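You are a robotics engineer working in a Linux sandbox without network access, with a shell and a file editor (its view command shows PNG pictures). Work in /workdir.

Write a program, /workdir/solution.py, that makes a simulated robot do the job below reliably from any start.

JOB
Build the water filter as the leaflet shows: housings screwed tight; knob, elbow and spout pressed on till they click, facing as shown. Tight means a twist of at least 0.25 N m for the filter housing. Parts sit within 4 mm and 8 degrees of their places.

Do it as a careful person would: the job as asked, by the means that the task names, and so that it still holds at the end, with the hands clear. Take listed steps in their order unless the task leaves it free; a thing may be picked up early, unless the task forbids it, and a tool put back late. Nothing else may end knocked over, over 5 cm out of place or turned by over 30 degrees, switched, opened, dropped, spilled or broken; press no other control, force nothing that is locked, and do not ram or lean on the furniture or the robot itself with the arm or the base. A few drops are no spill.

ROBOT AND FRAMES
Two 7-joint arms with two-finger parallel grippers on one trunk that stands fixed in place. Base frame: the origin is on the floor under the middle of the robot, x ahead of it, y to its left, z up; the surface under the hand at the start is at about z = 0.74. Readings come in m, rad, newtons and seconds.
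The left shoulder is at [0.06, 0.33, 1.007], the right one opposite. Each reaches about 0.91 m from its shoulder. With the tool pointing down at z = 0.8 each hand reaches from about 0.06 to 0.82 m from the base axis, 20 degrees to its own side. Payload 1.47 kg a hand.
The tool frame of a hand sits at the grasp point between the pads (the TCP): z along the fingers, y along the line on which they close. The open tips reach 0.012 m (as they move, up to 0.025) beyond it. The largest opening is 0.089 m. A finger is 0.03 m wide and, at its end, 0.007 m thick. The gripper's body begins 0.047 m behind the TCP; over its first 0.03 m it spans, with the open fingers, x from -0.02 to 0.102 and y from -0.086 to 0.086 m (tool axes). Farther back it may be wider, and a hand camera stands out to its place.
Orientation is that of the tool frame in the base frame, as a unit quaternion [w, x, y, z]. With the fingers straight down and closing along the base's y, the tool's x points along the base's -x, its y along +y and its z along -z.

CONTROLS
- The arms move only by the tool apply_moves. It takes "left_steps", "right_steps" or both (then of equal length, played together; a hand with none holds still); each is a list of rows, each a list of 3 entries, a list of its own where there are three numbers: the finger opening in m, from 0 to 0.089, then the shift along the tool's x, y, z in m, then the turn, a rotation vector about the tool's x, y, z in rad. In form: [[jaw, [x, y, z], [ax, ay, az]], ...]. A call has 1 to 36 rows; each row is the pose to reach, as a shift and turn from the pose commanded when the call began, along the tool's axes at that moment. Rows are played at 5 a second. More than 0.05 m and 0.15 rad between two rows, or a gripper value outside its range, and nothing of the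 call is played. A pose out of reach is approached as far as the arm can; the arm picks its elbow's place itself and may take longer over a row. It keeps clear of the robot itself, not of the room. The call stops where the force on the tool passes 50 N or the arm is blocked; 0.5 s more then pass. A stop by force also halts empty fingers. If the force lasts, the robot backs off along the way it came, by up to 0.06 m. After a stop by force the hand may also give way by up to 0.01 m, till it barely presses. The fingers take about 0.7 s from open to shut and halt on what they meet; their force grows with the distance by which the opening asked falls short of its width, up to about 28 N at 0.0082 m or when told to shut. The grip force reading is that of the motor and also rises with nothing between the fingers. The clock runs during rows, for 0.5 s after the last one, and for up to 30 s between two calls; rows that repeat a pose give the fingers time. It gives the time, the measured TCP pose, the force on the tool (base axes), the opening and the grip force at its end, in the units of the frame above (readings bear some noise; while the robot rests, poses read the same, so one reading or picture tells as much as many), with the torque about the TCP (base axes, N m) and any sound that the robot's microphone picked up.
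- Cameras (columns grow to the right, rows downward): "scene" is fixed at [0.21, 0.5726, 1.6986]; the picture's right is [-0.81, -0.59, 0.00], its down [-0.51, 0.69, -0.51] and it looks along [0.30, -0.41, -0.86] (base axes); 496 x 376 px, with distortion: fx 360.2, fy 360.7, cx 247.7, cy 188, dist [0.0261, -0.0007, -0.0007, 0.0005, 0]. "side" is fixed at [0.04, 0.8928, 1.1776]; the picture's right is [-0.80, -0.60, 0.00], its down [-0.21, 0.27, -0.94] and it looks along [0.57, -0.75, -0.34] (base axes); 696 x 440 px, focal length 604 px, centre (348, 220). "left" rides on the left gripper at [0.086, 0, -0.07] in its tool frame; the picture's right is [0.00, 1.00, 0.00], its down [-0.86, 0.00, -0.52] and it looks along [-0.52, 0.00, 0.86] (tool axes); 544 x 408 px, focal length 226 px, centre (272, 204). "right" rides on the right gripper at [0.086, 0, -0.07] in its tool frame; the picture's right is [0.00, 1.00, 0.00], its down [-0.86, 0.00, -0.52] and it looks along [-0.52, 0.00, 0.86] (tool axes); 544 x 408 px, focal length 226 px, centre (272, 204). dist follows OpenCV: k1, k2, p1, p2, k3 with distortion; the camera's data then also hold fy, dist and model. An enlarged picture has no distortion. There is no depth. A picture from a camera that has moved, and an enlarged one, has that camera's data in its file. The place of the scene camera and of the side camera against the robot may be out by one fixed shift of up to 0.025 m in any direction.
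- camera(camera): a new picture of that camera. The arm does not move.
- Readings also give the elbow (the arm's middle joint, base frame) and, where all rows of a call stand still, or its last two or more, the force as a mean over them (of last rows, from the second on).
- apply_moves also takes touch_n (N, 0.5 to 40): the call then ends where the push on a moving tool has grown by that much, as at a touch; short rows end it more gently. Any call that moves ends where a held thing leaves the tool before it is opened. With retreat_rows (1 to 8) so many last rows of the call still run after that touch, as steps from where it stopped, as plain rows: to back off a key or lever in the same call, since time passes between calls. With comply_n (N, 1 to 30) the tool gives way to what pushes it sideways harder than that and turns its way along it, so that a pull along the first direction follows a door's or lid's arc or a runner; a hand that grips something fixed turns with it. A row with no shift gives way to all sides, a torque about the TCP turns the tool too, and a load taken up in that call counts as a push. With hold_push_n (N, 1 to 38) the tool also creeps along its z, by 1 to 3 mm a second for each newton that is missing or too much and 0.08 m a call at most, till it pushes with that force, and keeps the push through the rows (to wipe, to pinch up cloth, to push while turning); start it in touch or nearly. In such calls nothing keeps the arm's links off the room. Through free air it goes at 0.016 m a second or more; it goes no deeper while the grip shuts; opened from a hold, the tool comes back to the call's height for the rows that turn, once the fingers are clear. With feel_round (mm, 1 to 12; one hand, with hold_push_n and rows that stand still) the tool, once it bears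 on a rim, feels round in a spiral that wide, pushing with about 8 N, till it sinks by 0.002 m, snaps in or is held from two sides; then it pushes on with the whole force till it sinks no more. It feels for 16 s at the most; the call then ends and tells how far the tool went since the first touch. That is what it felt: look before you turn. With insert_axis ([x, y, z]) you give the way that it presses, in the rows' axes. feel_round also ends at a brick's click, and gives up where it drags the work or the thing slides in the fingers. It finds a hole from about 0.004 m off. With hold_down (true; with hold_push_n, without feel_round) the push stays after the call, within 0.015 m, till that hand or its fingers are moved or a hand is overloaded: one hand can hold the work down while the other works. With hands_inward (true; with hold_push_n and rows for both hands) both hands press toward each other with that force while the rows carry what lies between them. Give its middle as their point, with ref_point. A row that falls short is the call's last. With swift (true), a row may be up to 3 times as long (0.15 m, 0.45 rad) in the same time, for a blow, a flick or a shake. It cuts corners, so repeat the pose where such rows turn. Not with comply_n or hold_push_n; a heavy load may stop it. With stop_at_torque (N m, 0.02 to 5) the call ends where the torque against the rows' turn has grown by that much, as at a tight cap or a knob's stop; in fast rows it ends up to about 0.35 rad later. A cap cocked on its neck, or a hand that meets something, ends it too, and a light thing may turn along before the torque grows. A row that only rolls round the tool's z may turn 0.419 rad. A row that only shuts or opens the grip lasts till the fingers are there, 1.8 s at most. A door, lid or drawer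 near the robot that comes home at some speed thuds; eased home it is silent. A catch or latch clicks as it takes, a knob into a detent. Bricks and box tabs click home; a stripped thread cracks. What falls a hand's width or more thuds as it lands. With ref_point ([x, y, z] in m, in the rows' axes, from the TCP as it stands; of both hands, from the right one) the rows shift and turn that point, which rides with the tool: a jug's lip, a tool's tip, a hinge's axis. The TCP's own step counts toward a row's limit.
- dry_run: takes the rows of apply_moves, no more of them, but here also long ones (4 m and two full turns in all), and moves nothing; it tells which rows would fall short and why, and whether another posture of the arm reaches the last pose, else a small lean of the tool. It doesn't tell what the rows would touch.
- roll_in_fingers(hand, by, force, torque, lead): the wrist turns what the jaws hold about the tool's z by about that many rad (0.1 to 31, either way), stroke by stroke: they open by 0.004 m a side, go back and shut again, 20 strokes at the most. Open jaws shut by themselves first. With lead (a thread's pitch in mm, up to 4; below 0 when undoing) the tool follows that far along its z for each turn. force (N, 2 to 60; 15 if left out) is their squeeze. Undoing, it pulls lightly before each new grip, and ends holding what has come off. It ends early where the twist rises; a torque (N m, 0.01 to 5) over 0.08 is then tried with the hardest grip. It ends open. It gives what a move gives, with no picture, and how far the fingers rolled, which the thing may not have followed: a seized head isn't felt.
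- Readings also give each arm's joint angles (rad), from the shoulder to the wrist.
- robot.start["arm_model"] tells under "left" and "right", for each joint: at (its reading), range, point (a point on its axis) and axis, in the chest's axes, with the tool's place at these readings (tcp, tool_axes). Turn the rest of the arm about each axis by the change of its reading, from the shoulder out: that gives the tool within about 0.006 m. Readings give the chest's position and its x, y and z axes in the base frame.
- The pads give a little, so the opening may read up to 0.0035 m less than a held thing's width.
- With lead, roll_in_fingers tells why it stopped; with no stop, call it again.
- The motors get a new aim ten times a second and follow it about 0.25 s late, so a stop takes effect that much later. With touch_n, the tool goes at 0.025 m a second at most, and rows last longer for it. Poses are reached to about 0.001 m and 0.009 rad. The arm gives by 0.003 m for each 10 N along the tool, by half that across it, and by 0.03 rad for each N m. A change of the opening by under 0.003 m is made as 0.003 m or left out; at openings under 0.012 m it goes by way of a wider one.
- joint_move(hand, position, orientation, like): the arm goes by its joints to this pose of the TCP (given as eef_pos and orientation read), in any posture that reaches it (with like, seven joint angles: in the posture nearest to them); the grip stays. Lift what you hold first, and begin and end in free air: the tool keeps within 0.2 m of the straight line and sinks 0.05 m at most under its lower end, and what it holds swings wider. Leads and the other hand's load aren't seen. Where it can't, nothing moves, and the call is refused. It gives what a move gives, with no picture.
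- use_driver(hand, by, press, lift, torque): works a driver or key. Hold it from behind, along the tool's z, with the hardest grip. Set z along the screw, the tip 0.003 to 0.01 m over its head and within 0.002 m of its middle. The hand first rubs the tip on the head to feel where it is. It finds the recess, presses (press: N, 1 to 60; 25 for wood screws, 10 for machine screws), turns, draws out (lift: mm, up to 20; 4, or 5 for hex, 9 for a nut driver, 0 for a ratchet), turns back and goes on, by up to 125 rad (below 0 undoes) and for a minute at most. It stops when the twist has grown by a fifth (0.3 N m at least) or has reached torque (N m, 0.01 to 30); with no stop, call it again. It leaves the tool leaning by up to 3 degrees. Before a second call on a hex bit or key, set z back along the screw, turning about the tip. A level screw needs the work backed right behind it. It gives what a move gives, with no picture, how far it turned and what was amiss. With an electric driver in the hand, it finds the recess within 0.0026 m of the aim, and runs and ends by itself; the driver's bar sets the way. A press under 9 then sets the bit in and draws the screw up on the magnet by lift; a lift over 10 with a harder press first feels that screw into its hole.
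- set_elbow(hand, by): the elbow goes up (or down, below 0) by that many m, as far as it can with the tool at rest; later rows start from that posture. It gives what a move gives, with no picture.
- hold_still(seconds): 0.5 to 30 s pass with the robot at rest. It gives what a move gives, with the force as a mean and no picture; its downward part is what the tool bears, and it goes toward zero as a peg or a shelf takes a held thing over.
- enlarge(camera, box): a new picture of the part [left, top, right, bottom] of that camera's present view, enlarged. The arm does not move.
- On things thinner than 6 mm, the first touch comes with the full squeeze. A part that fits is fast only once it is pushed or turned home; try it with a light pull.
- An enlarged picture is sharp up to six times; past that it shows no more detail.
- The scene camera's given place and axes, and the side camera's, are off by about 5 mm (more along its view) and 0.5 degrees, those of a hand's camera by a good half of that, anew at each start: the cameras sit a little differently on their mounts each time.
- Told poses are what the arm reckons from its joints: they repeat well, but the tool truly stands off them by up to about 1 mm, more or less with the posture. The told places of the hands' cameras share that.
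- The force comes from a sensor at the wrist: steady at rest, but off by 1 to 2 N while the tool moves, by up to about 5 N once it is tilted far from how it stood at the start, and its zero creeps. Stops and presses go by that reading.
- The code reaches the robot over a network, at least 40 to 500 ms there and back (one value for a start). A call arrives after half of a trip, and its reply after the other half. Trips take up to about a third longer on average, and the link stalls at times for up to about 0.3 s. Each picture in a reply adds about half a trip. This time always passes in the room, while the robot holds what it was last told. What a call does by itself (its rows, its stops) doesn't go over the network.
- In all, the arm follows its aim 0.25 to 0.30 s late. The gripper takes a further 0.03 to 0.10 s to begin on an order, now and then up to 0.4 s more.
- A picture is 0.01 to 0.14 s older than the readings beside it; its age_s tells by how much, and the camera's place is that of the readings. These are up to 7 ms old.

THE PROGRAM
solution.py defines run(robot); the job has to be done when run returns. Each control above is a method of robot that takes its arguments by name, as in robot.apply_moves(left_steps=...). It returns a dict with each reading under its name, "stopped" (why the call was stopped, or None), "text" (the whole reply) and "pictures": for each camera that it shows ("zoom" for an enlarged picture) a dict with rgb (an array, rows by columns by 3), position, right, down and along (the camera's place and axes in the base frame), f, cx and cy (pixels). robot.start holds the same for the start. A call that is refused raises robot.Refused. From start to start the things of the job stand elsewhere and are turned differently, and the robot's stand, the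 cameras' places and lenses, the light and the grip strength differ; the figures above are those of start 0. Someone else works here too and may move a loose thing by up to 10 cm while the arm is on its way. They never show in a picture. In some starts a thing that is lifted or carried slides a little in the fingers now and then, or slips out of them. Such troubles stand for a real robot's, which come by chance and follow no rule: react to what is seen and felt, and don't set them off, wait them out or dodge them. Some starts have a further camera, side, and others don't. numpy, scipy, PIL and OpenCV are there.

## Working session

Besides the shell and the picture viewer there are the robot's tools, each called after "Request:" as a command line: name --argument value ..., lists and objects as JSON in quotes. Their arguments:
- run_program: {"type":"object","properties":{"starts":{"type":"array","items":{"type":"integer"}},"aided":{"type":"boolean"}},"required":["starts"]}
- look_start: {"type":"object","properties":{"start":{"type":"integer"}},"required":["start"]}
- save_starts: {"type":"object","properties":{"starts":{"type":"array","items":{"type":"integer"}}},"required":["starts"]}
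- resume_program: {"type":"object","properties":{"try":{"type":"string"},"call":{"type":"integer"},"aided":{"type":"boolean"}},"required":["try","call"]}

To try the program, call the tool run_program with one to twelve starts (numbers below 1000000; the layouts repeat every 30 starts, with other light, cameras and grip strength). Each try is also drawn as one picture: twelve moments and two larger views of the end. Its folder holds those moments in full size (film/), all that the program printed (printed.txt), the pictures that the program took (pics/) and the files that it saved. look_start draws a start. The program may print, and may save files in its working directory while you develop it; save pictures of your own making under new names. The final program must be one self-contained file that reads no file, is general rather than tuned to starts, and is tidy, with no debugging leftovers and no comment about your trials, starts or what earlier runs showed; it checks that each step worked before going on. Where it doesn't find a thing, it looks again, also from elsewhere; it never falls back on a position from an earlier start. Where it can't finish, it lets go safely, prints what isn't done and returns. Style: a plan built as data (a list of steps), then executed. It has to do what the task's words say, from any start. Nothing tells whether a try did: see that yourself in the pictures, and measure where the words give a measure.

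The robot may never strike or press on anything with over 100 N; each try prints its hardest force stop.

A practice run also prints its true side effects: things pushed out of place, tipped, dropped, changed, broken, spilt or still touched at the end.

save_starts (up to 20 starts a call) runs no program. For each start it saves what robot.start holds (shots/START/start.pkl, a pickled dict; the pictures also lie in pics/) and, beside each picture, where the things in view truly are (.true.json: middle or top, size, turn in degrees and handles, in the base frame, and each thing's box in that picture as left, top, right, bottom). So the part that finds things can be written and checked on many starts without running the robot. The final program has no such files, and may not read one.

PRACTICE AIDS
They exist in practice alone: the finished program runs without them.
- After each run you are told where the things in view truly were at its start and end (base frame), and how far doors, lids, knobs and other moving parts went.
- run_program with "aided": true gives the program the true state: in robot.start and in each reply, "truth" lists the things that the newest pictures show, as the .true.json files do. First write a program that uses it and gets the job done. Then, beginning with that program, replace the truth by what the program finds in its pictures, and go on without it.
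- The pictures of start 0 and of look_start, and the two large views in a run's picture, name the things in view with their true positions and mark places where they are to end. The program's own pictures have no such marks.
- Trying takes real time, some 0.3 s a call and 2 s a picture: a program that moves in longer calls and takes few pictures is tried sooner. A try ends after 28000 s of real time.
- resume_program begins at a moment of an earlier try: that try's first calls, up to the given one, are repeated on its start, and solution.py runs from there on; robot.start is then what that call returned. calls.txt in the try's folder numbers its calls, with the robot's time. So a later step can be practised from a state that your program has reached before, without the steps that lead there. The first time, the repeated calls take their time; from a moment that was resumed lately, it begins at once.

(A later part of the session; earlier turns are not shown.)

```bash
cd /workdir && cat src/80_steps.py
```

```text
# ---------------------------------------------------------------- making the parts fast

PRESS_LIMIT = 32
TIGHT, THREAD_LEAD = 0.35, 4


def on_neck(thing, seat):
    """Whether a ring or a housing is on the neck of its seat, be it not yet down."""
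    off = thing.middle - carry(seat, thing.kind.centre)
    return np.hypot(*off[:2]) < 8 * MM and off[2] < 15 * MM


def lay_in(worker, move, seat):
    worker.let_go(move.hand, seat)


def best_ring_pose(views, screens, seat):
    """Fit a ring that lies at the foot of its neck, or has caught on the rim with one side up."""
    def tried(T, spread):
        T, support = fit(RING, T, views, spread, (3, 2, 1.2, 0.7), screens)
        return T, support * np.sqrt(colour_fit(RING, T, views, screens))

    caught = [seat @ turn(Z, yaw) @ shift(aside * MM, 0, height * MM) @ turn(Y, tilt * DEG) @ pose(-RING.centre)
              for yaw in EVERY_YAW for tilt, aside, height in ((14, 0, 10), (22, 2, 12.5))]
    return max([tried(seat, (1.5, 1.5, 0, 0, 0, 0))] + [tried(T, (1.5, 1.5, 1, 5, 5, 0)) for T in caught],
               key=lambda one: one[1])


def ring_on_neck(worker, hand, ring, seat):
    """See how a ring lies on its neck; unless it is plainly down, it is also looked at from the side."""
    views, screens = [hand.view_of(carry(seat, RING.cloud), 0.015)], worker.scene.screens([ring])
    ring.pose, score = best_ring_pose(views, screens, seat)
    if score < 0.7 or not ring.sits_at(seat):
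        views.append(worker.look_down_on(hand, Thing(RING, seat), 0.1 * hand.sign * Y - 0.05 * X))
        ring.pose, score = best_ring_pose(views, screens, seat)
    if score < 0.55:
        worker.miss(ring, "is not on its neck")


def stroke_down(worker, ring, seat, clear):
    """Stroke a caught ring's high side outward and down, with the fingertips clear (m) of the neck's axis."""
    outward, room = unit(-ring.pose[:3, 2] * (1, 1, 0)), Room(worker.scene, [ring])

    def tips_at(quarter, radius, height):
        place = seat[:3, 3] + (radius + (PAD_HALF, 7 * MM)[quarter % 2]) * outward + (height + tip_reach(0)) * Z
        return tool_pose(place, heading(outward) + quarter * np.pi / 2)

    hand, quarter = min(product(worker.hands, range(4)),
                        key=lambda way: way[0].strain(tips_at(way[1], clear, 0.02)) + 0.5 * (way[1] % 2)
                        + room.crowding(tips_at(way[1], clear, 0.02), 0) + 2 * distance(way[0].pose, seat))
    hand.set_jaw(0)
    worker.travel(hand, tips_at(quarter, 0.012, 0.045))
    hand.go_exactly(tips_at(quarter, 0.012, 0.028))
    hand.go(tips_at(quarter, clear, 0.016), 0.002, touch_n=5)
    hand.go(tips_at(quarter, clear, hand.aim[2, 3] - tip_reach(0) - seat[2, 3]), 0.0015, rest=2)
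    hand.go(tips_at(quarter, clear, 0.005), 0.002, touch_n=8)
    hand.go(tips_at(quarter, clear, 0.07), 0.015)
    return hand


def settle_ring(worker, hand, ring, seat):
    for clear in (24.5, 25.5, 24, 26):
        ring_on_neck(worker, hand, ring, seat)
        if ring.sits_at(seat):
            return
        hand = stroke_down(worker, ring, seat, clear * MM)
    raise Trouble("the sealing ring stays caught on the rim")


def press(hand, give):
    """Push straight down, harder and harder, till it clicks or the tool has sunk by give (m).

    The tool yields to sideways forces, which would cock the part.
    """
    top = hand.pose[2, 3]
    while not hand.clicked and hand.push()[2] < PRESS_LIMIT and top - hand.pose[2, 3] < give:
        if top - hand.aim[2, 3] > give + 0.015 or hand.give_way(1.2 * MM):
            break
    hand.go(hand.pose, 0.005)
    return hand.clicked


def press_with_fingertips(worker, thing):
    """Press on a part's top; gives whether it clicked."""
    top = carry(thing.pose, (0, 0, thing.kind.height + tip_reach(0)))
    room = Room(worker.scene)
    hand, T = min(product(worker.hands, (tool_pose(top, yaw * DEG) for yaw in YAWS)),
                  key=lambda way: way[0].strain(way[1]) + room.crowding(raised(way[1], 0.004), 0))
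    hand.set_jaw(0)
    worker.travel(hand, raised(T, HOVER))
    hand.go_exactly(raised(T, 0.008))
    hand.clicked, hand.free_force = False, hand.force
    hand.go(raised(T, -0.006), 0.0015, touch_n=3)
    press(hand, 0.005)
    worker.withdraw(hand, thing)
    return hand.clicked


def click_in(worker, move, seat):
    """Press a part home in the grip; one that slides in the fingers first is pressed on its top.

    The spout, which has no such top, stays in the fingers unless it clicks.
    """
    hand, thing = move.hand, move.thing
    if not press(hand, 0.015 if thing.kind is SPOUT else 0.006) and thing.kind is SPOUT:
        raise Trouble("the spout did not click")
    worker.let_go(hand, seat)
    if not hand.clicked:
        check_seat(worker, thing, seat)
        if thing.kind is SPOUT or not press_with_fingertips(worker, thing):
            worker.miss(thing, "did not click")
    thing.fast = True


def screw_on(worker, move, seat):
    """Turn a housing down its thread till it is tight; one that binds early, or never, is turned back."""
    hand, thing, tight = move.hand, move.thing, False
    hand.held = None
    hand.set_jaw(move.grip.loose)
    hand.go_exactly(frame((move.target.pose @ move.hold)[:3, 3], -Z, hand.pose[:3, 0]), touch_n=6)
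    for _ in range(5):
        if not tight and hand.opening > move.grip.width / 2:
            rolled, tight = hand.roll(11, TIGHT, THREAD_LEAD)
            thing.screwed += rolled
    if tight and thing.screwed > 10:
        thing.pose = seat
    elif tight or thing.screwed > 50:
        hand.roll(-min(thing.screwed, 20) - 1, 2 * TIGHT, -THREAD_LEAD)
        thing.screwed = 0.0
    hand.set_jaw(move.grip.loose)
    worker.withdraw(hand, thing)
    if thing.pose is not seat:
        worker.miss(thing, "did not take its thread")
    for inside in worker.scene.things:
        inside.fast |= distance(inside.pose, raised(seat, 0.03)) < 0.04 and inside.built_in or inside is thing


# ---------------------------------------------------------------- the plan

Step = namedtuple("Step", "words kind mate seat short depth fix")


def on_deck(at, height=0.0):
    return shift(at[0] * MM, at[1] * MM, (DECK + height) * MM)


STAGES = list(zip(("left", "middle", "right"), NECKS, CARTRIDGES.values()))

# seat: where the part ends, on its mate. short: how far above the seat (mm) it first comes
# to rest in the fingers. depth: how far (mm) it has gone into or over its mate by then.
PLAN = [
    *(Step(f"ring round the {side} neck", RING, BASE, on_deck(at), 18.5, 0, lay_in)
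      for side, at, _ in STAGES),
    *(Step(f"{cartridge.name} into the {side} neck", cartridge, BASE, on_deck(at), 0, 17, lay_in)
      for side, at, cartridge in STAGES),
    *(Step(f"plug into the {cartridge.name}", PLUG, cartridge, shift(z=66 * MM), 0, 8, lay_in)
      for _, _, cartridge in STAGES),
    *(Step(f"housing screwed onto the {side} neck", HOUSING, BASE, on_deck(at, 4), 11, 69, screw_on)
      for side, at, _ in STAGES),
    Step("knob pressed onto the valve", KNOB, BASE, on_deck(VALVE, 4.5), 1.3, 11, click_in),
    Step("elbow pressed into the inlet", ELBOW, BASE, on_deck(INLET, 2), 1.3, 16, click_in),
    Step("cup into its seat", CUP, BASE, on_deck(CUP_SEAT), 0, 5, lay_in),
    Step("grate onto the cup", GRATE, CUP, shift(z=15 * MM), 0, 5, lay_in),
    Step("spout pressed into the outlet", SPOUT, BASE, on_deck(OUTLET, 17), 1.3, 16, click_in),
]
TRIES, PLANS = 7, 8


def fetch(worker, loose, target):
    """Bring one of the loose parts to the target; gives the last move, with the part still held.

    A part that leans on others, or has no route, is first laid aside. A housing that has begun
    to take its thread is left there, with the hand over it.
    """
    for plans_left in reversed(range(PLANS)):
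        route = min((find_route(worker.hands, thing, target, worker.scene) for thing in loose), key=route_cost)
        awkward = [move.thing for move in route[:1] if move.thing.leans] if route else loose
        rescue = next(filter(None, (way_out(worker.hands, thing, worker.scene) for thing in awkward)), None)
        if rescue:
            worker.lay_aside(rescue)
            continue
        for move in route:
            if not worker.approach(move, rehearsed=plans_left > 0):
                break
            if move.thing.screwed and on_neck(move.thing, target.pose):
                return move
            worker.take(move)
            worker.put(move.hand, move.target)
            if move is route[-1]:
                return move
            worker.let_go(move.hand, move.target.pose)
        if not route:
            break
    loose[0].mirages.append(loose[0].middle)
    worker.miss(loose[0], "lies where no hand can take it")


def check_seat(worker, thing, seat):
    """A click or a tight thread shows that a part is home; the others, and how parts face, are looked at."""
    hand = worker.hand_at(thing)
    if thing.kind is RING:
        settle_ring(worker, hand, thing, seat)
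    elif not (thing.fast and thing.kind.round):
        views = [hand.view_of(thing.cloud, 0.02)] + ([worker.look_down_on(hand, thing)] if thing.kind is SPOUT else [])
        seen = worker.sight(thing, views, 5) > SEEN
        if thing.fast:
            thing.pose = pose(seat[:3, 3], thing.pose[:3, :3])
            if not thing.sits_at(seat):
                raise Trouble(f"the {thing.kind.name} faces the wrong way")
        elif not (seen and thing.sits_at(seat)):
            worker.miss(thing, "does not sit in its place")


def build_in(worker, step):
    """Fetch a part, fit it and check that it sits in its place; gives the part."""
    worker.recover()
    if step.mate is BASE:
        worker.sight_base()
    scene = worker.scene
    mate = scene.every(step.mate)[0]
    seat = mate.pose @ step.seat
    if all(thing.built_in for thing in scene.every(step.kind)):
        worker.review(seat[:3, 3], [Thing(step.kind, seat)])
    loose = [thing for thing in scene.every(step.kind) if not thing.built_in]
    thing = min(loose, key=lambda thing: distance(thing.pose, seat))
    loose = [thing] if distance(thing.pose, seat) < 0.03 else loose
    if (step.kind is RING and on_neck(thing, seat)) or (thing.sits_at(seat) and (thing.fast or step.fix is lay_in)):
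        worker.look_down_on(worker.hand_at(thing), thing)
    else:
        move = fetch(worker, loose, Target(raised(seat, step.short * MM), mate, step.short * MM,
                                           step.depth * MM, step.fix is screw_on))
        thing, seat = move.thing, raised(move.target.pose, -step.short * MM)
        step.fix(worker, move, seat)
    check_seat(worker, thing, seat)
    thing.built_in = True
    return thing


def attempt(words, action, *arguments):
    """Do something that may fail; gives its result, or says why it failed and gives None."""
    try:
        return action(*arguments) or True
    except Exception as trouble:
        print(f"{words}: {trouble}")
        return None


def run(robot):
    worker, parts = Worker(robot), {}
    tries = dict.fromkeys((step.words for step in PLAN), TRIES)

    def undone():
        return [step for step in PLAN if not (parts.get(step.words) and parts[step.words].built_in)]

    if any(attempt("survey", worker.survey) for _ in range(3)):
        while undone() and tries[undone()[0].words]:
            step = undone()[0]
            tries[step.words] -= 1
            parts[step.words] = attempt(step.words, build_in, worker, step)
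            if not undone():
                attempt("last look", worker.review, parts[step.words].middle)
    attempt("letting go", worker.free_hands)
    for hand in worker.hands:
        attempt("hands clear", worker.park, hand)
    print(f"Not done: {'; '.join(step.words for step in undone())}." if undone() else "The water filter is built.")
```

```bash
cd /workdir && cat src/70_handling.py
```

```text
# ---------------------------------------------------------------- looking, taking and putting

SURVEY = [(0.50, 0.03, -0.08), (0.62, 0.16, 0.05), (0.52, 0.32, -0.1), (0.68, 0.47, 0.02), (0.52, 0.52, -0.03)]
SECOND_SURVEY = [(0.40, 0.10, 0.03), (0.74, 0.18, -0.05), (0.42, 0.42, 0.06), (0.76, 0.40, -0.12)]
NEAR_SURVEY = [(-0.04, 0.04, -0.08), (0.03, 0.0, 0.06), (0.0, -0.05, -0.02)]
HOVER, SPOUT_WEIGHT = 0.025, 0.75
SWIVELS = np.arange(-36, 37, 12) * DEG


def hover_over(thing, T):
    return drawn_back(T, np.clip(thing.cloud[:, 2].max() + 0.045 - T[2, 3], 0.07, 0.1))


def between_pads(kind, hold, opening):
    """Whether both pads touch a part that has this pose in the tool's frame."""
    tip = tip_reach(opening)
    for y in (-opening / 2, opening / 2):
        pad = np.array(list(product(np.linspace(-PAD_HALF, PAD_HALF, 13), [y], np.linspace(tip - 0.036, tip, 15))))
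        if min(s.depth(carry(inverse(hold @ s.pose), pad)).min() for s in kind.solids) > 2.5 * MM:
            return False
    return True


class Worker:
    """The two hands and what they know of the table."""

    def __init__(self, robot):
        self.scene, self.lost = Scene(), []
        self.hands = [Hand(robot, "left"), Hand(robot, "right")]

    # -- getting about

    def hand_at(self, thing):
        return min(self.hands, key=lambda hand: distance(hand.pose, thing.pose))

    def make_way(self, hand):
        """Park the other hand, and this one too if its arm has twisted."""
        for other in self.hands:
            if other is not hand or (hand.twisted(0.8) and not hand.held):
                self.park(other)

    def travel(self, hand, goal, jaw=None):
        """Go to a pose through free air."""
        self.make_way(hand)
        self.fly(hand, goal, jaw)

    def fly(self, hand, goal, jaw=None):
        poses = Room(self.scene, [hand.held]).path(hand, goal, max(jaw or 0, hand.opening))
        hand.jaw = jaw or hand.jaw
        stopped = hand.play(poses)
        self.check_hold(hand)
        if stopped:
            hand.shunned.append(goal)
            raise Trouble(f"the {hand.side} hand was stopped on its way")
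        if hand.elbow[2] < hand.shoulder[2]:
            hand.lift_elbow()

    def park(self, hand):
        if distance(hand.pose, hand.home) > 0.01:
            self.fly(hand, hand.home)
        if hand.twisted(0.3) or distance(hand.pose, hand.home) > 0.01:
            hand.untwist()

    def miss(self, thing, why):
        """Note that a thing has to be looked for, and give up this try."""
        thing.built_in = False
        self.lost.append(thing)
        raise Trouble(f"the {thing.kind.name} {why}")

    def check_hold(self, hand):
        if hand.held and (hand.slipped or hand.opening < 2.5 * MM):
            thing, hand.held = hand.held, None
            hand.set_jaw(max(hand.opening + 8 * MM, 20 * MM))
            self.miss(thing, "slipped out of the fingers")

    # -- looking

    def overview(self, hand, places, height=0.41):
        views = []
        for x, y, ahead in places:
            self.travel(hand, hand.viewpoint(np.array([x, y * hand.sign, TABLE]), height, 90 * DEG, ahead * X), WIDEST)
            views.append(hand.wide_view())
        return views

    def calibrate(self, hand, base):
        """Find how the hand's camera sits; gives the base's pose as this hand sees it."""
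        middle, views = carry(base.pose, (-0.03, -0.02, DECK * MM)), []
        for turned, aside in ((50, -0.06 * X), (150, 0.05 * hand.sign * Y), (250, -0.06 * X + 0.1 * hand.sign * Y)):
            self.travel(hand, hand.viewpoint(middle, 0.26, turned * DEG, aside), 0.056)
            hand.play([hand.aim])
            views.append(hand.picture((108, 24, 436, 270)))
        self.travel(hand, hand.viewpoint(np.array([0.5, 0.35 * hand.sign, TABLE]), 0.3, 180 * DEG), 0.056)
        seen, support = calibrate(hand, base.pose, views, hand.picture((172, 215, 372, 365)))
        if support < CLEAR:
            raise Trouble(f"the {hand.side} camera does not show the base clearly")
        return frame((*seen[:2, 3], TABLE), Z, seen[:3, 0])

    def survey(self):
        """Find everything on the table, and how the cameras sit on the hands."""
        self.scene, views = Scene(), []
        for hand in self.hands:
            views += self.overview(hand, SURVEY)
            hand.wood = wood_tone(views[-len(SURVEY):])
        base = Thing(BASE, np.eye(4))
        if self.scene.search([base], views, SEEN, rests=[shift(z=TABLE)], yaws=FACING):
            raise Trouble("the base was not found")
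        left, right = self.hands
        base.pose = self.calibrate(right, base)
        left.correct_by(pose((base.pose - self.calibrate(left, base))[:3, 3]))
        for hand in self.hands:
            if self.scene.find_fixtures(views, GOOD) or self.scene.find_loose_parts(views, GOOD):
                views += self.overview(hand, SECOND_SURVEY, 0.33)
        self.scene.find_fixtures(views, SURE)
        self.scene.find_loose_parts(views, SURE)
        self.scene.note_clutter(views)

    def look_down_on(self, hand, thing, aside=(0, 0, 0)):
        top, room = np.array([*thing.middle[:2], thing.cloud[:, 2].max()]), Room(self.scene)
        for height, turned in product((0.19, 0.23, 0.28), (110, 180, 250)):
            T = hand.viewpoint(top, height, turned * DEG, aside)
            if min(room.hand_gaps(T, hand.opening).values()) > NEAR and hand.strain(T) < 4:
                break
        self.travel(hand, T)
        hand.play([hand.aim])
        return hand.view_of(thing.cloud, 0.02)

    def look_all_round(self, thing, views):
        """Settle how a thing leans, with close pictures from three sides besides the views."""
        hand = min(self.hands, key=lambda hand: -hand.sign * thing.middle[1])
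        sides = [self.look_down_on(hand, thing, 0.07 * aside) for aside in around(np.array([60, 180, 300]) * DEG)]
        self.scene.search_closely([thing], [view for view in views if view.may_show(thing.kind, thing.pose)][-3:]
                                  + sides, SEEN)

    def review(self, point, lost=()):
        """Look round a point, and farther till the lost things are found; notes whatever has moved."""
        x, y, _ = point
        hands = sorted(self.hands, key=lambda hand: -hand.sign * y)
        near = [(x + dx, abs(y) + dy, ahead) for dx, dy, ahead in NEAR_SURVEY]
        rounds = [(hands[0], near, 0.33, SURE), (hands[0], SURVEY, 0.41, SURE), (hands[1], SURVEY, 0.41, SURE),
                  (hands[0], SECOND_SURVEY, 0.33, SURE), (hands[1], SECOND_SURVEY, 0.33, SEEN)]
        views = []
        for hand, places, height, least in rounds:
            views += self.overview(hand, places, height)
            wanted = list(dict.fromkeys([*lost, *self.scene.doubtful(views)]))
            unseen = self.scene.search_closely(wanted, views, least)
            for thing in wanted:
                if thing.leans and thing not in unseen:
                    self.look_all_round(thing, views)
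            lost = [thing for thing in lost if thing in unseen]
            if not lost:
                return
        self.scene.things = [thing for thing in self.scene.things if thing not in lost]
        raise Trouble(f"the {lost[0].kind.name} was not found")

    def sight_base(self):
        """See by its outline whether the base has been pushed; if it has gone far, look for everything again."""
        base = self.scene.every(BASE)[0]
        hand = self.hand_at(base)
        self.travel(hand, hand.viewpoint(base.middle, 0.3, 200 * DEG), WIDEST)
        hand.play([hand.aim])
        T, support = locate(OUTLINE, base.pose, [hand.view_of(base.cloud, 0.02)], (8, 8, 0, 0, 0, 2.5),
                            self.scene.screens([base]))
        if support < SURE:
            views = [view for hand in self.hands for view in self.overview(hand, SURVEY)]
            finds = self.scene.candidates(BASE, self.scene.colours_in(views), views, 5, self.scene.things,
                                          [shift(z=TABLE)], FACING)
            T, support = max((locate(OUTLINE, find.pose, views, (8, 8, 0, 0, 0, 2.5)) for find in finds),
                             key=lambda one: one[1], default=(T, 0))
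            if support > SURE and distance(T, base.pose) > 7 * MM:
                self.scene.move_base(T)
                self.review(base.middle)
        elif np.abs(carry(T, BASE.cloud) - base.cloud).max() > 1.5 * MM:
            self.scene.move_base(T)

    def sight(self, thing, views, span):
        """Correct a resting thing's pose from close pictures; gives how well it was seen.

        The spout and the elbow, once they stand on their stems, may have swivelled far.
        """
        kind, screens = thing.kind, self.scene.screens([thing])
        on_stem = not kind.round and thing.pose[2, 2] > 0.99
        spin = 0 if kind.round and abs(thing.pose[2, 2]) > 0.99 else 8
        if kind is SPOUT and thing.fast:
            fits = [fit_swivel(thing.pose, views, screens)]
        else:
            fits = [locate(kind, thing.pose @ turn(Z, swivel), views, (span, span, 0, 0, 0, spin), screens)
                    for swivel in (SWIVELS if on_stem else [0])]
            if kind is SPOUT and on_stem:
                fits = [fit_on_stem(T, views, screens) for T, _ in fits]
            elif kind is SPOUT:
                fits = [locate(kind, self.scene.laid_down(kind, fits[0][0]), views, (span, span, 0, 0, 0, 4), screens)]
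        T, score = max(((T, support * np.sqrt(colour_fit(kind, T, views, screens))) for T, support in fits),
                       key=lambda one: one[1])
        if score > SEEN:
            thing.pose = frame(T[:3, 3], Z, T[:3, 0]) if on_stem else T
        return score

    def sight_held(self, hand, view):
        """Correct the pose in which the hand holds its thing; gives whether it was seen.

        A ring may droop, and other things may have slid down between the pads, before or after
        they were turned over. As one picture hardly tells depth, these need a clearly better fit.
        """
        kind, T = hand.held.kind, view.tool @ hand.hold
        pads = view.tool @ shift(z=tip_reach(hand.opening) - (3 if kind is RING else 10) * MM)
        sway, spin = 3 if kind is RING else 1, 0.7 if kind.round else 3

        def drooped():
            rough = locate(kind, T, [view], (4, 0, 0, 16, 12, 0), pivot=pads)[0]
            return fit(kind, rough, [view], (3, sway, 0, 5, 5, 0), pivot=pads)

        def track(way):
            return frame(pads[:3, 3], way, np.cross(pads[:3, 1], way))

        def slid(way, swing=10):
            rough = locate(kind, pose(0.01 * unit(way)) @ T, [view], (0, 0, 11, 0, swing, 0), pivot=track(way))[0]
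            return fit(kind, rough, [view], (0, sway, 3, 0.7, 0.3 * swing, spin), pivot=track(way))

        once_down = -T[:3, :3] @ hand.held.haunts[0][2, :3]
        ways = [-Z] if once_down[2] < -0.9 else [-Z, once_down, once_down - Z]
        shifted = drooped() if kind is RING else max(map(slid, ways), key=lambda one: one[1])
        free = fit(kind, shifted[0], [view], (3, sway, 3, 0.7, 3, spin), pivot=pads)
        if kind is SPOUT:
            still = fit(kind, T, [view], (0, sway, 1, 0.7, 0, spin), pivot=track(-Z))
            fits = [(still, 0), (slid(-Z, 0), 0.15), (free, 0.3)]
        else:
            still = fit(kind, T, [view], (3, sway, 0, 0.7, 3, spin), (3, 2, 1.2, 0.7), pivot=pads)
            fits = [(still, 0), (shifted, 0.08), (free, 0.14)]
        possible = [one for one in fits if between_pads(kind, inverse(view.tool) @ one[0][0], hand.opening)]
        (T, support), _ = max(possible or fits[:1], key=lambda one: one[0][1] - one[1])
        if support > CLEAR:
            hand.hold, hand.held.pose = inverse(view.tool) @ T, T
        return support > CLEAR

    # -- taking and putting

    def rehearse(self, move):
        """Whether the arm can follow a move from where it stands; if not, the poses at fault are shunned."""
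        hand, grip, goal = move.hand, move.thing.pose @ move.hold, move.target.pose @ move.hold
        stop = hand.first_miss([hover_over(move.thing, grip), grip, raised(grip, 0.07),
                                raised(goal, move.target.depth + HOVER), goal])
        if stop is not None:
            hand.shunned += [grip] if stop < 3 else [goal] if stop > 3 else [grip, goal]
        return stop is None

    def shun(self, grip):
        for hand in self.hands:
            hand.shunned.append(grip)

    def approach(self, move, rehearsed):
        """Hover over a thing and see just where it lies; gives whether the arm can follow the move."""
        hand, thing = move.hand, move.thing
        self.make_way(hand)
        if rehearsed and not self.rehearse(move):
            return False
        thing.haunts = [thing.pose, raised(move.target.pose, -move.target.short)]
        views = [self.look_down_on(hand, thing)] if thing.kind is SPOUT else []
        self.travel(hand, hover_over(thing, thing.pose @ move.hold), move.grip.opening)
        hand.play([hand.aim])
        views.append(hand.view_of(thing.cloud, 0.02))
        score = self.sight(thing, views, 6)
        if (score < PLAIN or thing.strayed) and self.scene.reconsider(thing, views, score):
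            raise Trouble(f"the {thing.kind.name} lies another way than it seemed")
        if score < SEEN:
            thing.mirages.append(thing.middle)
            self.miss(thing, "is not where it was")
        return not rehearsed or self.rehearse(move)

    def take(self, move):
        hand, thing = move.hand, move.thing
        grip = thing.pose @ move.hold
        hand.go(hover_over(thing, grip))
        if hand.go(drawn_back(grip, 4 * MM), 0.02, touch_n=6):
            self.shun(grip)
            self.miss(thing, "was in the fingers' way")
        hand.go_exactly(grip, touch_n=6)
        if thing.kind is RING and thing.pose[2, 3] < self.scene.floor(thing.middle) + 2 * MM:
            hand.go(raised(grip, -3 * MM), 0.001, touch_n=3)
        hand.free_force = hand.force
        hand.set_jaw(0)
        least, most = ((3 * MM, WIDEST) if move.grip.rough else (3 * MM, 12 * MM) if thing.kind is RING
                       else move.grip.width + np.array([-3.5, 2]) * MM)
        if not least < hand.opening < most:
            hand.set_jaw(move.grip.opening)
            self.shun(grip)
            self.miss(thing, "did not come between the fingers")
        hand.hold = inverse(hand.pose) @ thing.pose
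        hand.hold[1, 3] = inverse(move.hold)[1, 3]
        hand.held, hand.grip, hand.slipped, thing.haunts[0] = thing, move.grip, False, thing.pose
        self.lift(hand)

    def lift(self, hand):
        """Lift what has been gripped; if it sticks, or its stand comes up too, put it back."""
        thing, grip = hand.held, hand.aim
        stuck = hand.go(raised(grip, 0.035), 0.005, rest=3 * (thing.kind is SPOUT), touch_n=25 if thing.fast else 10)
        self.check_hold(hand)
        if stuck or (thing.kind is SPOUT and -hand.push()[2] > 2 * SPOUT_WEIGHT):
            hand.go(grip, 0.003, touch_n=4 + 10 * bool(stuck))
            self.let_go(hand)
            raise Trouble(f"the {thing.kind.name} does not come free")
        thing.fast, thing.screwed = False, 0.0

    def line_up(self, hand, target):
        """Hover over the target and look at it and at the held thing; gives the target's pose as seen."""
        thing, mate = hand.held, target.mate
        self.travel(hand, raised(target.pose @ inverse(hand.hold), target.depth + HOVER))
        hand.play([hand.aim])
        self.check_hold(hand)
        points = np.vstack([thing.cloud, carry(target.pose, thing.kind.cloud)])
        view = hand.view_of(points[points[:, 2] < hand.pose[2, 3] + 0.02], 0.02)
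        if not self.sight_held(hand, view):
            raise Trouble(f"the {thing.kind.name} has turned in the fingers")
        if mate is None or mate.kind is BASE:
            return target.pose
        screens = self.scene.screens([mate])
        if len(view.visible_edges(mate.pose, mate.kind, screens).points) < 25:
            return target.pose
        T, support = locate(mate.kind, mate.pose, [view], (3, 3, 0, 0, 0, 0), screens)
        if support < SEEN:
            self.miss(mate, "is not in its place")
        return pose(0.6 * (T - mate.pose)[:3, 3]) @ target.pose

    def lower(self, hand, T, depth):
        """Lower the held thing till it bears; gives whether it is in its place.

        If it bears on a rim, it gets a gentle push, and then the hand feels round for the way in.
        """
        def on_rim():
            self.check_hold(hand)
            return touched and depth and hand.pose[2, 3] - T[2, 3] > min(depth / 2, 5 * MM)

        hand.go_exactly(raised(T, depth + HOVER))
        hand.clicked, hand.free_force = False, hand.force
        touched = (hand.go(raised(T, depth + 5 * MM), 0.005, rest=3, touch_n=4)
                   or hand.go(raised(T, -10 * MM), 0.0015, touch_n=3))
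        if on_rim():
            hand.go(raised(T, -10 * MM), 0.001, touch_n=7)
        if on_rim():
            hand.play([hand.aim] * 2, hold_push_n=8, feel_round=4, insert_axis=(-hand.aim[2, :3]).tolist())
        for _ in range(4):
            if np.linalg.norm(hand.push()[:2]) > 3:
                hand.give_way()
        self.check_hold(hand)
        return touched and hand.pose[2, 3] - T[2, 3] < (max(depth - 3 * MM, 3 * MM) if depth else 12 * MM)

    def settle_in(self, hand, aimed, depth):
        """Lower the held thing to the pose that aimed() gives; gives whether it went in.

        Further tries go a little along the line of sight, where the camera errs most.
        """
        for along in (0, 3.5 * MM, -3.5 * MM):
            T = aimed() @ inverse(hand.hold)
            sight = unit(T[:3, :3] @ CAMERA_MOUNT[:3, 3] * (1, 1, 0))
            if self.lower(hand, pose(along * sight) @ T, depth):
                return True
            hand.go(raised(hand.aim, depth + HOVER), 0.006)
        return False

    def put(self, hand, target):
        """Bring the held thing to rest at the target, still in the fingers."""
        if not self.settle_in(hand, lambda: self.line_up(hand, target), target.depth):
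            raise Trouble(f"the {hand.held.kind.name} does not go in")

    def withdraw(self, hand, thing):
        """Take the hand away from a thing, slowly while the fingers are beside it."""
        clear = drawn_back(hand.aim, 0.035)
        hand.play(hand.between(hand.aim, clear, 0.005) + hand.between(clear, hover_over(thing, hand.aim), 0.015))

    def let_go(self, hand, lands=None):
        thing, hand.held = hand.held, None
        hand.set_jaw(hand.grip.loose)
        thing.pose = thing.pose if lands is None else lands
        self.withdraw(hand, thing)

    def set_down(self, hand, place):
        """Set the held thing down; it is let go only once it bears on something, and then has to be looked at."""
        thing = hand.held
        depth = 16 * MM if not thing.kind.round and place[2, 2] > 0.99 else 0
        if hand.twisted(1.2):
            self.park(hand)
        self.travel(hand, raised(place @ inverse(hand.hold), 2 * HOVER))
        if not (depth and self.settle_in(hand, lambda: place, depth)
                or hand.go(raised(place @ inverse(hand.hold), -0.05), 0.002, touch_n=3)):
            raise Trouble(f"the {thing.kind.name} cannot be set down")
        self.check_hold(hand)
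        self.let_go(hand)
        self.lost.append(thing)

    def lay_aside(self, move):
        """Take a thing out of an awkward place, lay it on the free table and see how it comes to rest."""
        hand, thing = move.hand, move.thing
        self.make_way(hand)
        if self.rehearse(move):
            thing.haunts = [thing.pose, move.target.pose]
            self.travel(hand, hover_over(thing, thing.pose @ move.hold), move.grip.opening)
            self.take(move)
            self.set_down(hand, move.target.pose)
            self.recover()

    def free_hands(self):
        for hand in sorted(self.hands, key=lambda hand: hand.pose[2, 3]):
            if hand.aim[2, 3] < 0.85 or (hand.held and hand.aim[2, 3] < 0.9):
                hand.go(raised(hand.aim, min(0.9 - hand.aim[2, 3], 0.08)), 0.02)
            if hand.held:
                self.set_down(hand, hand.held.haunts[0])

    def recover(self):
        """Get the hands free, and find what went astray in the last try."""
        self.free_hands()
        lost, self.lost = self.lost, []
        if lost:
            self.review(lost[0].middle, lost)
```

```bash
cd /workdir && ls runs/032_start441/pics | grep png | tr '\n' ' ' | cut -c1-3000; echo; ls runs/032_start440/pics | grep png | tr '\n' ' ' | cut -c1-5000; echo; cat runs/032_start441/pics/$(ls runs/032_start441/pics | grep json | sed -n 60p)
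```

```text
000_left.png 000_right.png 000_scene.png 000_side.png 007_zoom.png 011_zoom.png 014_zoom.png 018_zoom.png 021_zoom.png 029_zoom.png 032_zoom.png 036_zoom.png 039_zoom.png 043_zoom.png 048_zoom.png 053_zoom.png 058_zoom.png 061_zoom.png 071_zoom.png 076_zoom.png 081_zoom.png 084_zoom.png 089_zoom.png 095_zoom.png 109_zoom.png 116_zoom.png 121_zoom.png 127_zoom.png 138_zoom.png 147_zoom.png 152_zoom.png 167_zoom.png 172_zoom.png 181_zoom.png 193_zoom.png 203_zoom.png 210_zoom.png 213_zoom.png 218_zoom.png 223_zoom.png 235_zoom.png 242_zoom.png 246_zoom.png 255_zoom.png 266_zoom.png 275_zoom.png 279_zoom.png 285_zoom.png 295_zoom.png 302_zoom.png 306_zoom.png 312_zoom.png 324_zoom.png 333_zoom.png 338_zoom.png 350_zoom.png 356_zoom.png 362_zoom.png 372_zoom.png 380_zoom.png 385_zoom.png 398_zoom.png 401_zoom.png 405_zoom.png 408_zoom.png 414_zoom.png 417_zoom.png 420_zoom.png 423_zoom.png 427_zoom.png 437_zoom.png 440_zoom.png 443_zoom.png 453_zoom.png 456_zoom.png 460_zoom.png 470_zoom.png 473_zoom.png 476_zoom.png 479_zoom.png 482_zoom.png 485_zoom.png 488_zoom.png 494_zoom.png 497_zoom.png 500_zoom.png 503_zoom.png 506_zoom.png 512_zoom.png 515_zoom.png 518_zoom.png 521_zoom.png 526_zoom.png 530_zoom.png 533_zoom.png 536_zoom.png 541_zoom.png 551_zoom.png 554_zoom.png 558_zoom.png 561_zoom.png 564_zoom.png 567_zoom.png 570_zoom.png 575_zoom.png 579_zoom.png 582_zoom.png 585_zoom.png 588_zoom.png 593_zoom.png 596_zoom.png 599_zoom.png 602_zoom.png 608_zoom.png 611_zoom.png 614_zoom.png 617_zoom.png 622_zoom.png 633_zoom.png 636_zoom.png 639_zoom.png 642_zoom.png 645_zoom.png 648_zoom.png 651_zoom.png 656_zoom.png 659_zoom.png 663_zoom.png 666_zoom.png 669_zoom.png 675_zoom.png 678_zoom.png 681_zoom.png 684_zoom.png 690_zoom.png 693_zoom.png 696_zoom.png 699_zoom.png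 

000_left.png 000_right.png 000_scene.png 000_side.png 011_zoom.png 015_zoom.png 019_zoom.png 022_zoom.png 026_zoom.png 032_zoom.png 035_zoom.png 039_zoom.png 042_zoom.png 046_zoom.png 052_zoom.png 057_zoom.png 062_zoom.png 065_zoom.png 075_zoom.png 080_zoom.png 085_zoom.png 092_zoom.png 096_zoom.png 1008_zoom.png 100_zoom.png 1011_zoom.png 1014_zoom.png 1032_zoom.png 1035_zoom.png 1038_zoom.png 103_zoom.png 1055_zoom.png 1058_zoom.png 1061_zoom.png 1065_zoom.png 1068_zoom.png 106_zoom.png 1071_zoom.png 1090_zoom.png 1093_zoom.png 1096_zoom.png 1114_zoom.png 1117_zoom.png 1120_zoom.png 112_zoom.png 1137_zoom.png 1140_zoom.png 1143_zoom.png 1163_zoom.png 1166_zoom.png 1169_zoom.png 117_zoom.png 1186_zoom.png 1189_zoom.png 1192_zoom.png 1211_zoom.png 1215_zoom.png 1221_zoom.png 1241_zoom.png 1244_zoom.png 1247_zoom.png 1268_zoom.png 1271_zoom.png 1274_zoom.png 1277_zoom.png 1280_zoom.png 1283_zoom.png 1305_zoom.png 1308_zoom.png 1311_zoom.png 1314_zoom.png 1317_zoom.png 131_zoom.png 1320_zoom.png 1323_zoom.png 1326_zoom.png 1348_zoom.png 1351_zoom.png 1354_zoom.png 1357_zoom.png 1360_zoom.png 1363_zoom.png 1366_zoom.png 1369_zoom.png 1386_zoom.png 1389_zoom.png 1392_zoom.png 1395_zoom.png 1398_zoom.png 1401_zoom.png 1404_zoom.png 1408_zoom.png 141_zoom.png 1426_zoom.png 1429_zoom.png 1432_zoom.png 1449_zoom.png 1452_zoom.png 1455_zoom.png 1458_zoom.png 1461_zoom.png 1464_zoom.png 1467_zoom.png 1470_zoom.png 1489_zoom.png 1492_zoom.png 1495_zoom.png 149_zoom.png 1512_zoom.png 1515_zoom.png 1518_zoom.png 1521_zoom.png 1524_zoom.png 1527_zoom.png 1530_zoom.png 1533_zoom.png 1555_zoom.png 1558_zoom.png 1561_zoom.png 1564_zoom.png 1567_zoom.png 1570_zoom.png 1573_zoom.png 1576_zoom.png 1579_zoom.png 157_zoom.png 1582_zoom.png 1585_zoom.png 1588_zoom.png 1591_zoom.png 1594_zoom.png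 1597_zoom.png 1600_zoom.png 1605_zoom.png 1608_zoom.png 1611_zoom.png 1614_zoom.png 1617_zoom.png 1622_zoom.png 1625_zoom.png 1628_zoom.png 1631_zoom.png 1637_zoom.png 1640_zoom.png 1643_zoom.png 1646_zoom.png 1671_zoom.png 1674_zoom.png 1677_zoom.png 1680_zoom.png 1683_zoom.png 1686_zoom.png 1689_zoom.png 1692_zoom.png 1697_zoom.png 1700_zoom.png 1703_zoom.png 1706_zoom.png 1709_zoom.png 170_zoom.png 1714_zoom.png 1717_zoom.png 1720_zoom.png 1723_zoom.png 1730_zoom.png 1733_zoom.png 1736_zoom.png 1739_zoom.png 1761_zoom.png 1764_zoom.png 1767_zoom.png 1770_zoom.png 1773_zoom.png 1776_zoom.png 1779_zoom.png 1782_zoom.png 1787_zoom.png 178_zoom.png 1790_zoom.png 1793_zoom.png 1796_zoom.png 1799_zoom.png 1804_zoom.png 1808_zoom.png 1811_zoom.png 1814_zoom.png 1819_zoom.png 1822_zoom.png 1825_zoom.png 1828_zoom.png 183_zoom.png 192_zoom.png 204_zoom.png 211_zoom.png 216_zoom.png 221_zoom.png 233_zoom.png 241_zoom.png 245_zoom.png 251_zoom.png 266_zoom.png 269_zoom.png 275_zoom.png 280_zoom.png 287_zoom.png 300_zoom.png 308_zoom.png 312_zoom.png 317_zoom.png 330_zoom.png 339_zoom.png 344_zoom.png 358_zoom.png 365_zoom.png 371_zoom.png 385_zoom.png 388_zoom.png 391_zoom.png 397_zoom.png 409_zoom.png 419_zoom.png 439_zoom.png 442_zoom.png 445_zoom.png 459_zoom.png 462_zoom.png 465_zoom.png 487_zoom.png 491_zoom.png 494_zoom.png 513_zoom.png 516_zoom.png 519_zoom.png 539_zoom.png 542_zoom.png 545_zoom.png 565_zoom.png 568_zoom.png 571_zoom.png 591_zoom.png 594_zoom.png 597_zoom.png 615_zoom.png 618_zoom.png 621_zoom.png 640_zoom.png 643_zoom.png 646_zoom.png 649_zoom.png 652_zoom.png 655_zoom.png 675_zoom.png 678_zoom.png 681_zoom.png 699_zoom.png 702_zoom.png 705_zoom.png 723_zoom.png 726_zoom.png 729_zoom.png 747_zoom.png 750_zoom.png 753_zoom.png 771_zoom.png 774_zoom.png 777_zoom.png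 797_zoom.png 800_zoom.png 803_zoom.png 822_zoom.png 825_zoom.png 828_zoom.png 845_zoom.png 848_zoom.png 851_zoom.png 855_zoom.png 858_zoom.png 861_zoom.png 880_zoom.png 883_zoom.png 886_zoom.png 906_zoom.png 909_zoom.png 915_zoom.png 934_zoom.png 937_zoom.png 940_zoom.png 959_zoom.png 962_zoom.png 965_zoom.png 985_zoom.png 988_zoom.png 991_zoom.png 

{"position": [0.6838, 0.0333, 0.9974], "right": [-0.0101, -1.0, 0.0003], "down": [-0.7532, 0.0079, 0.6578], "along": [-0.6577, 0.0065, -0.7532], "f": 962.2, "cx": 267.8, "cy": 348.5, "age_s": 0.034}
```

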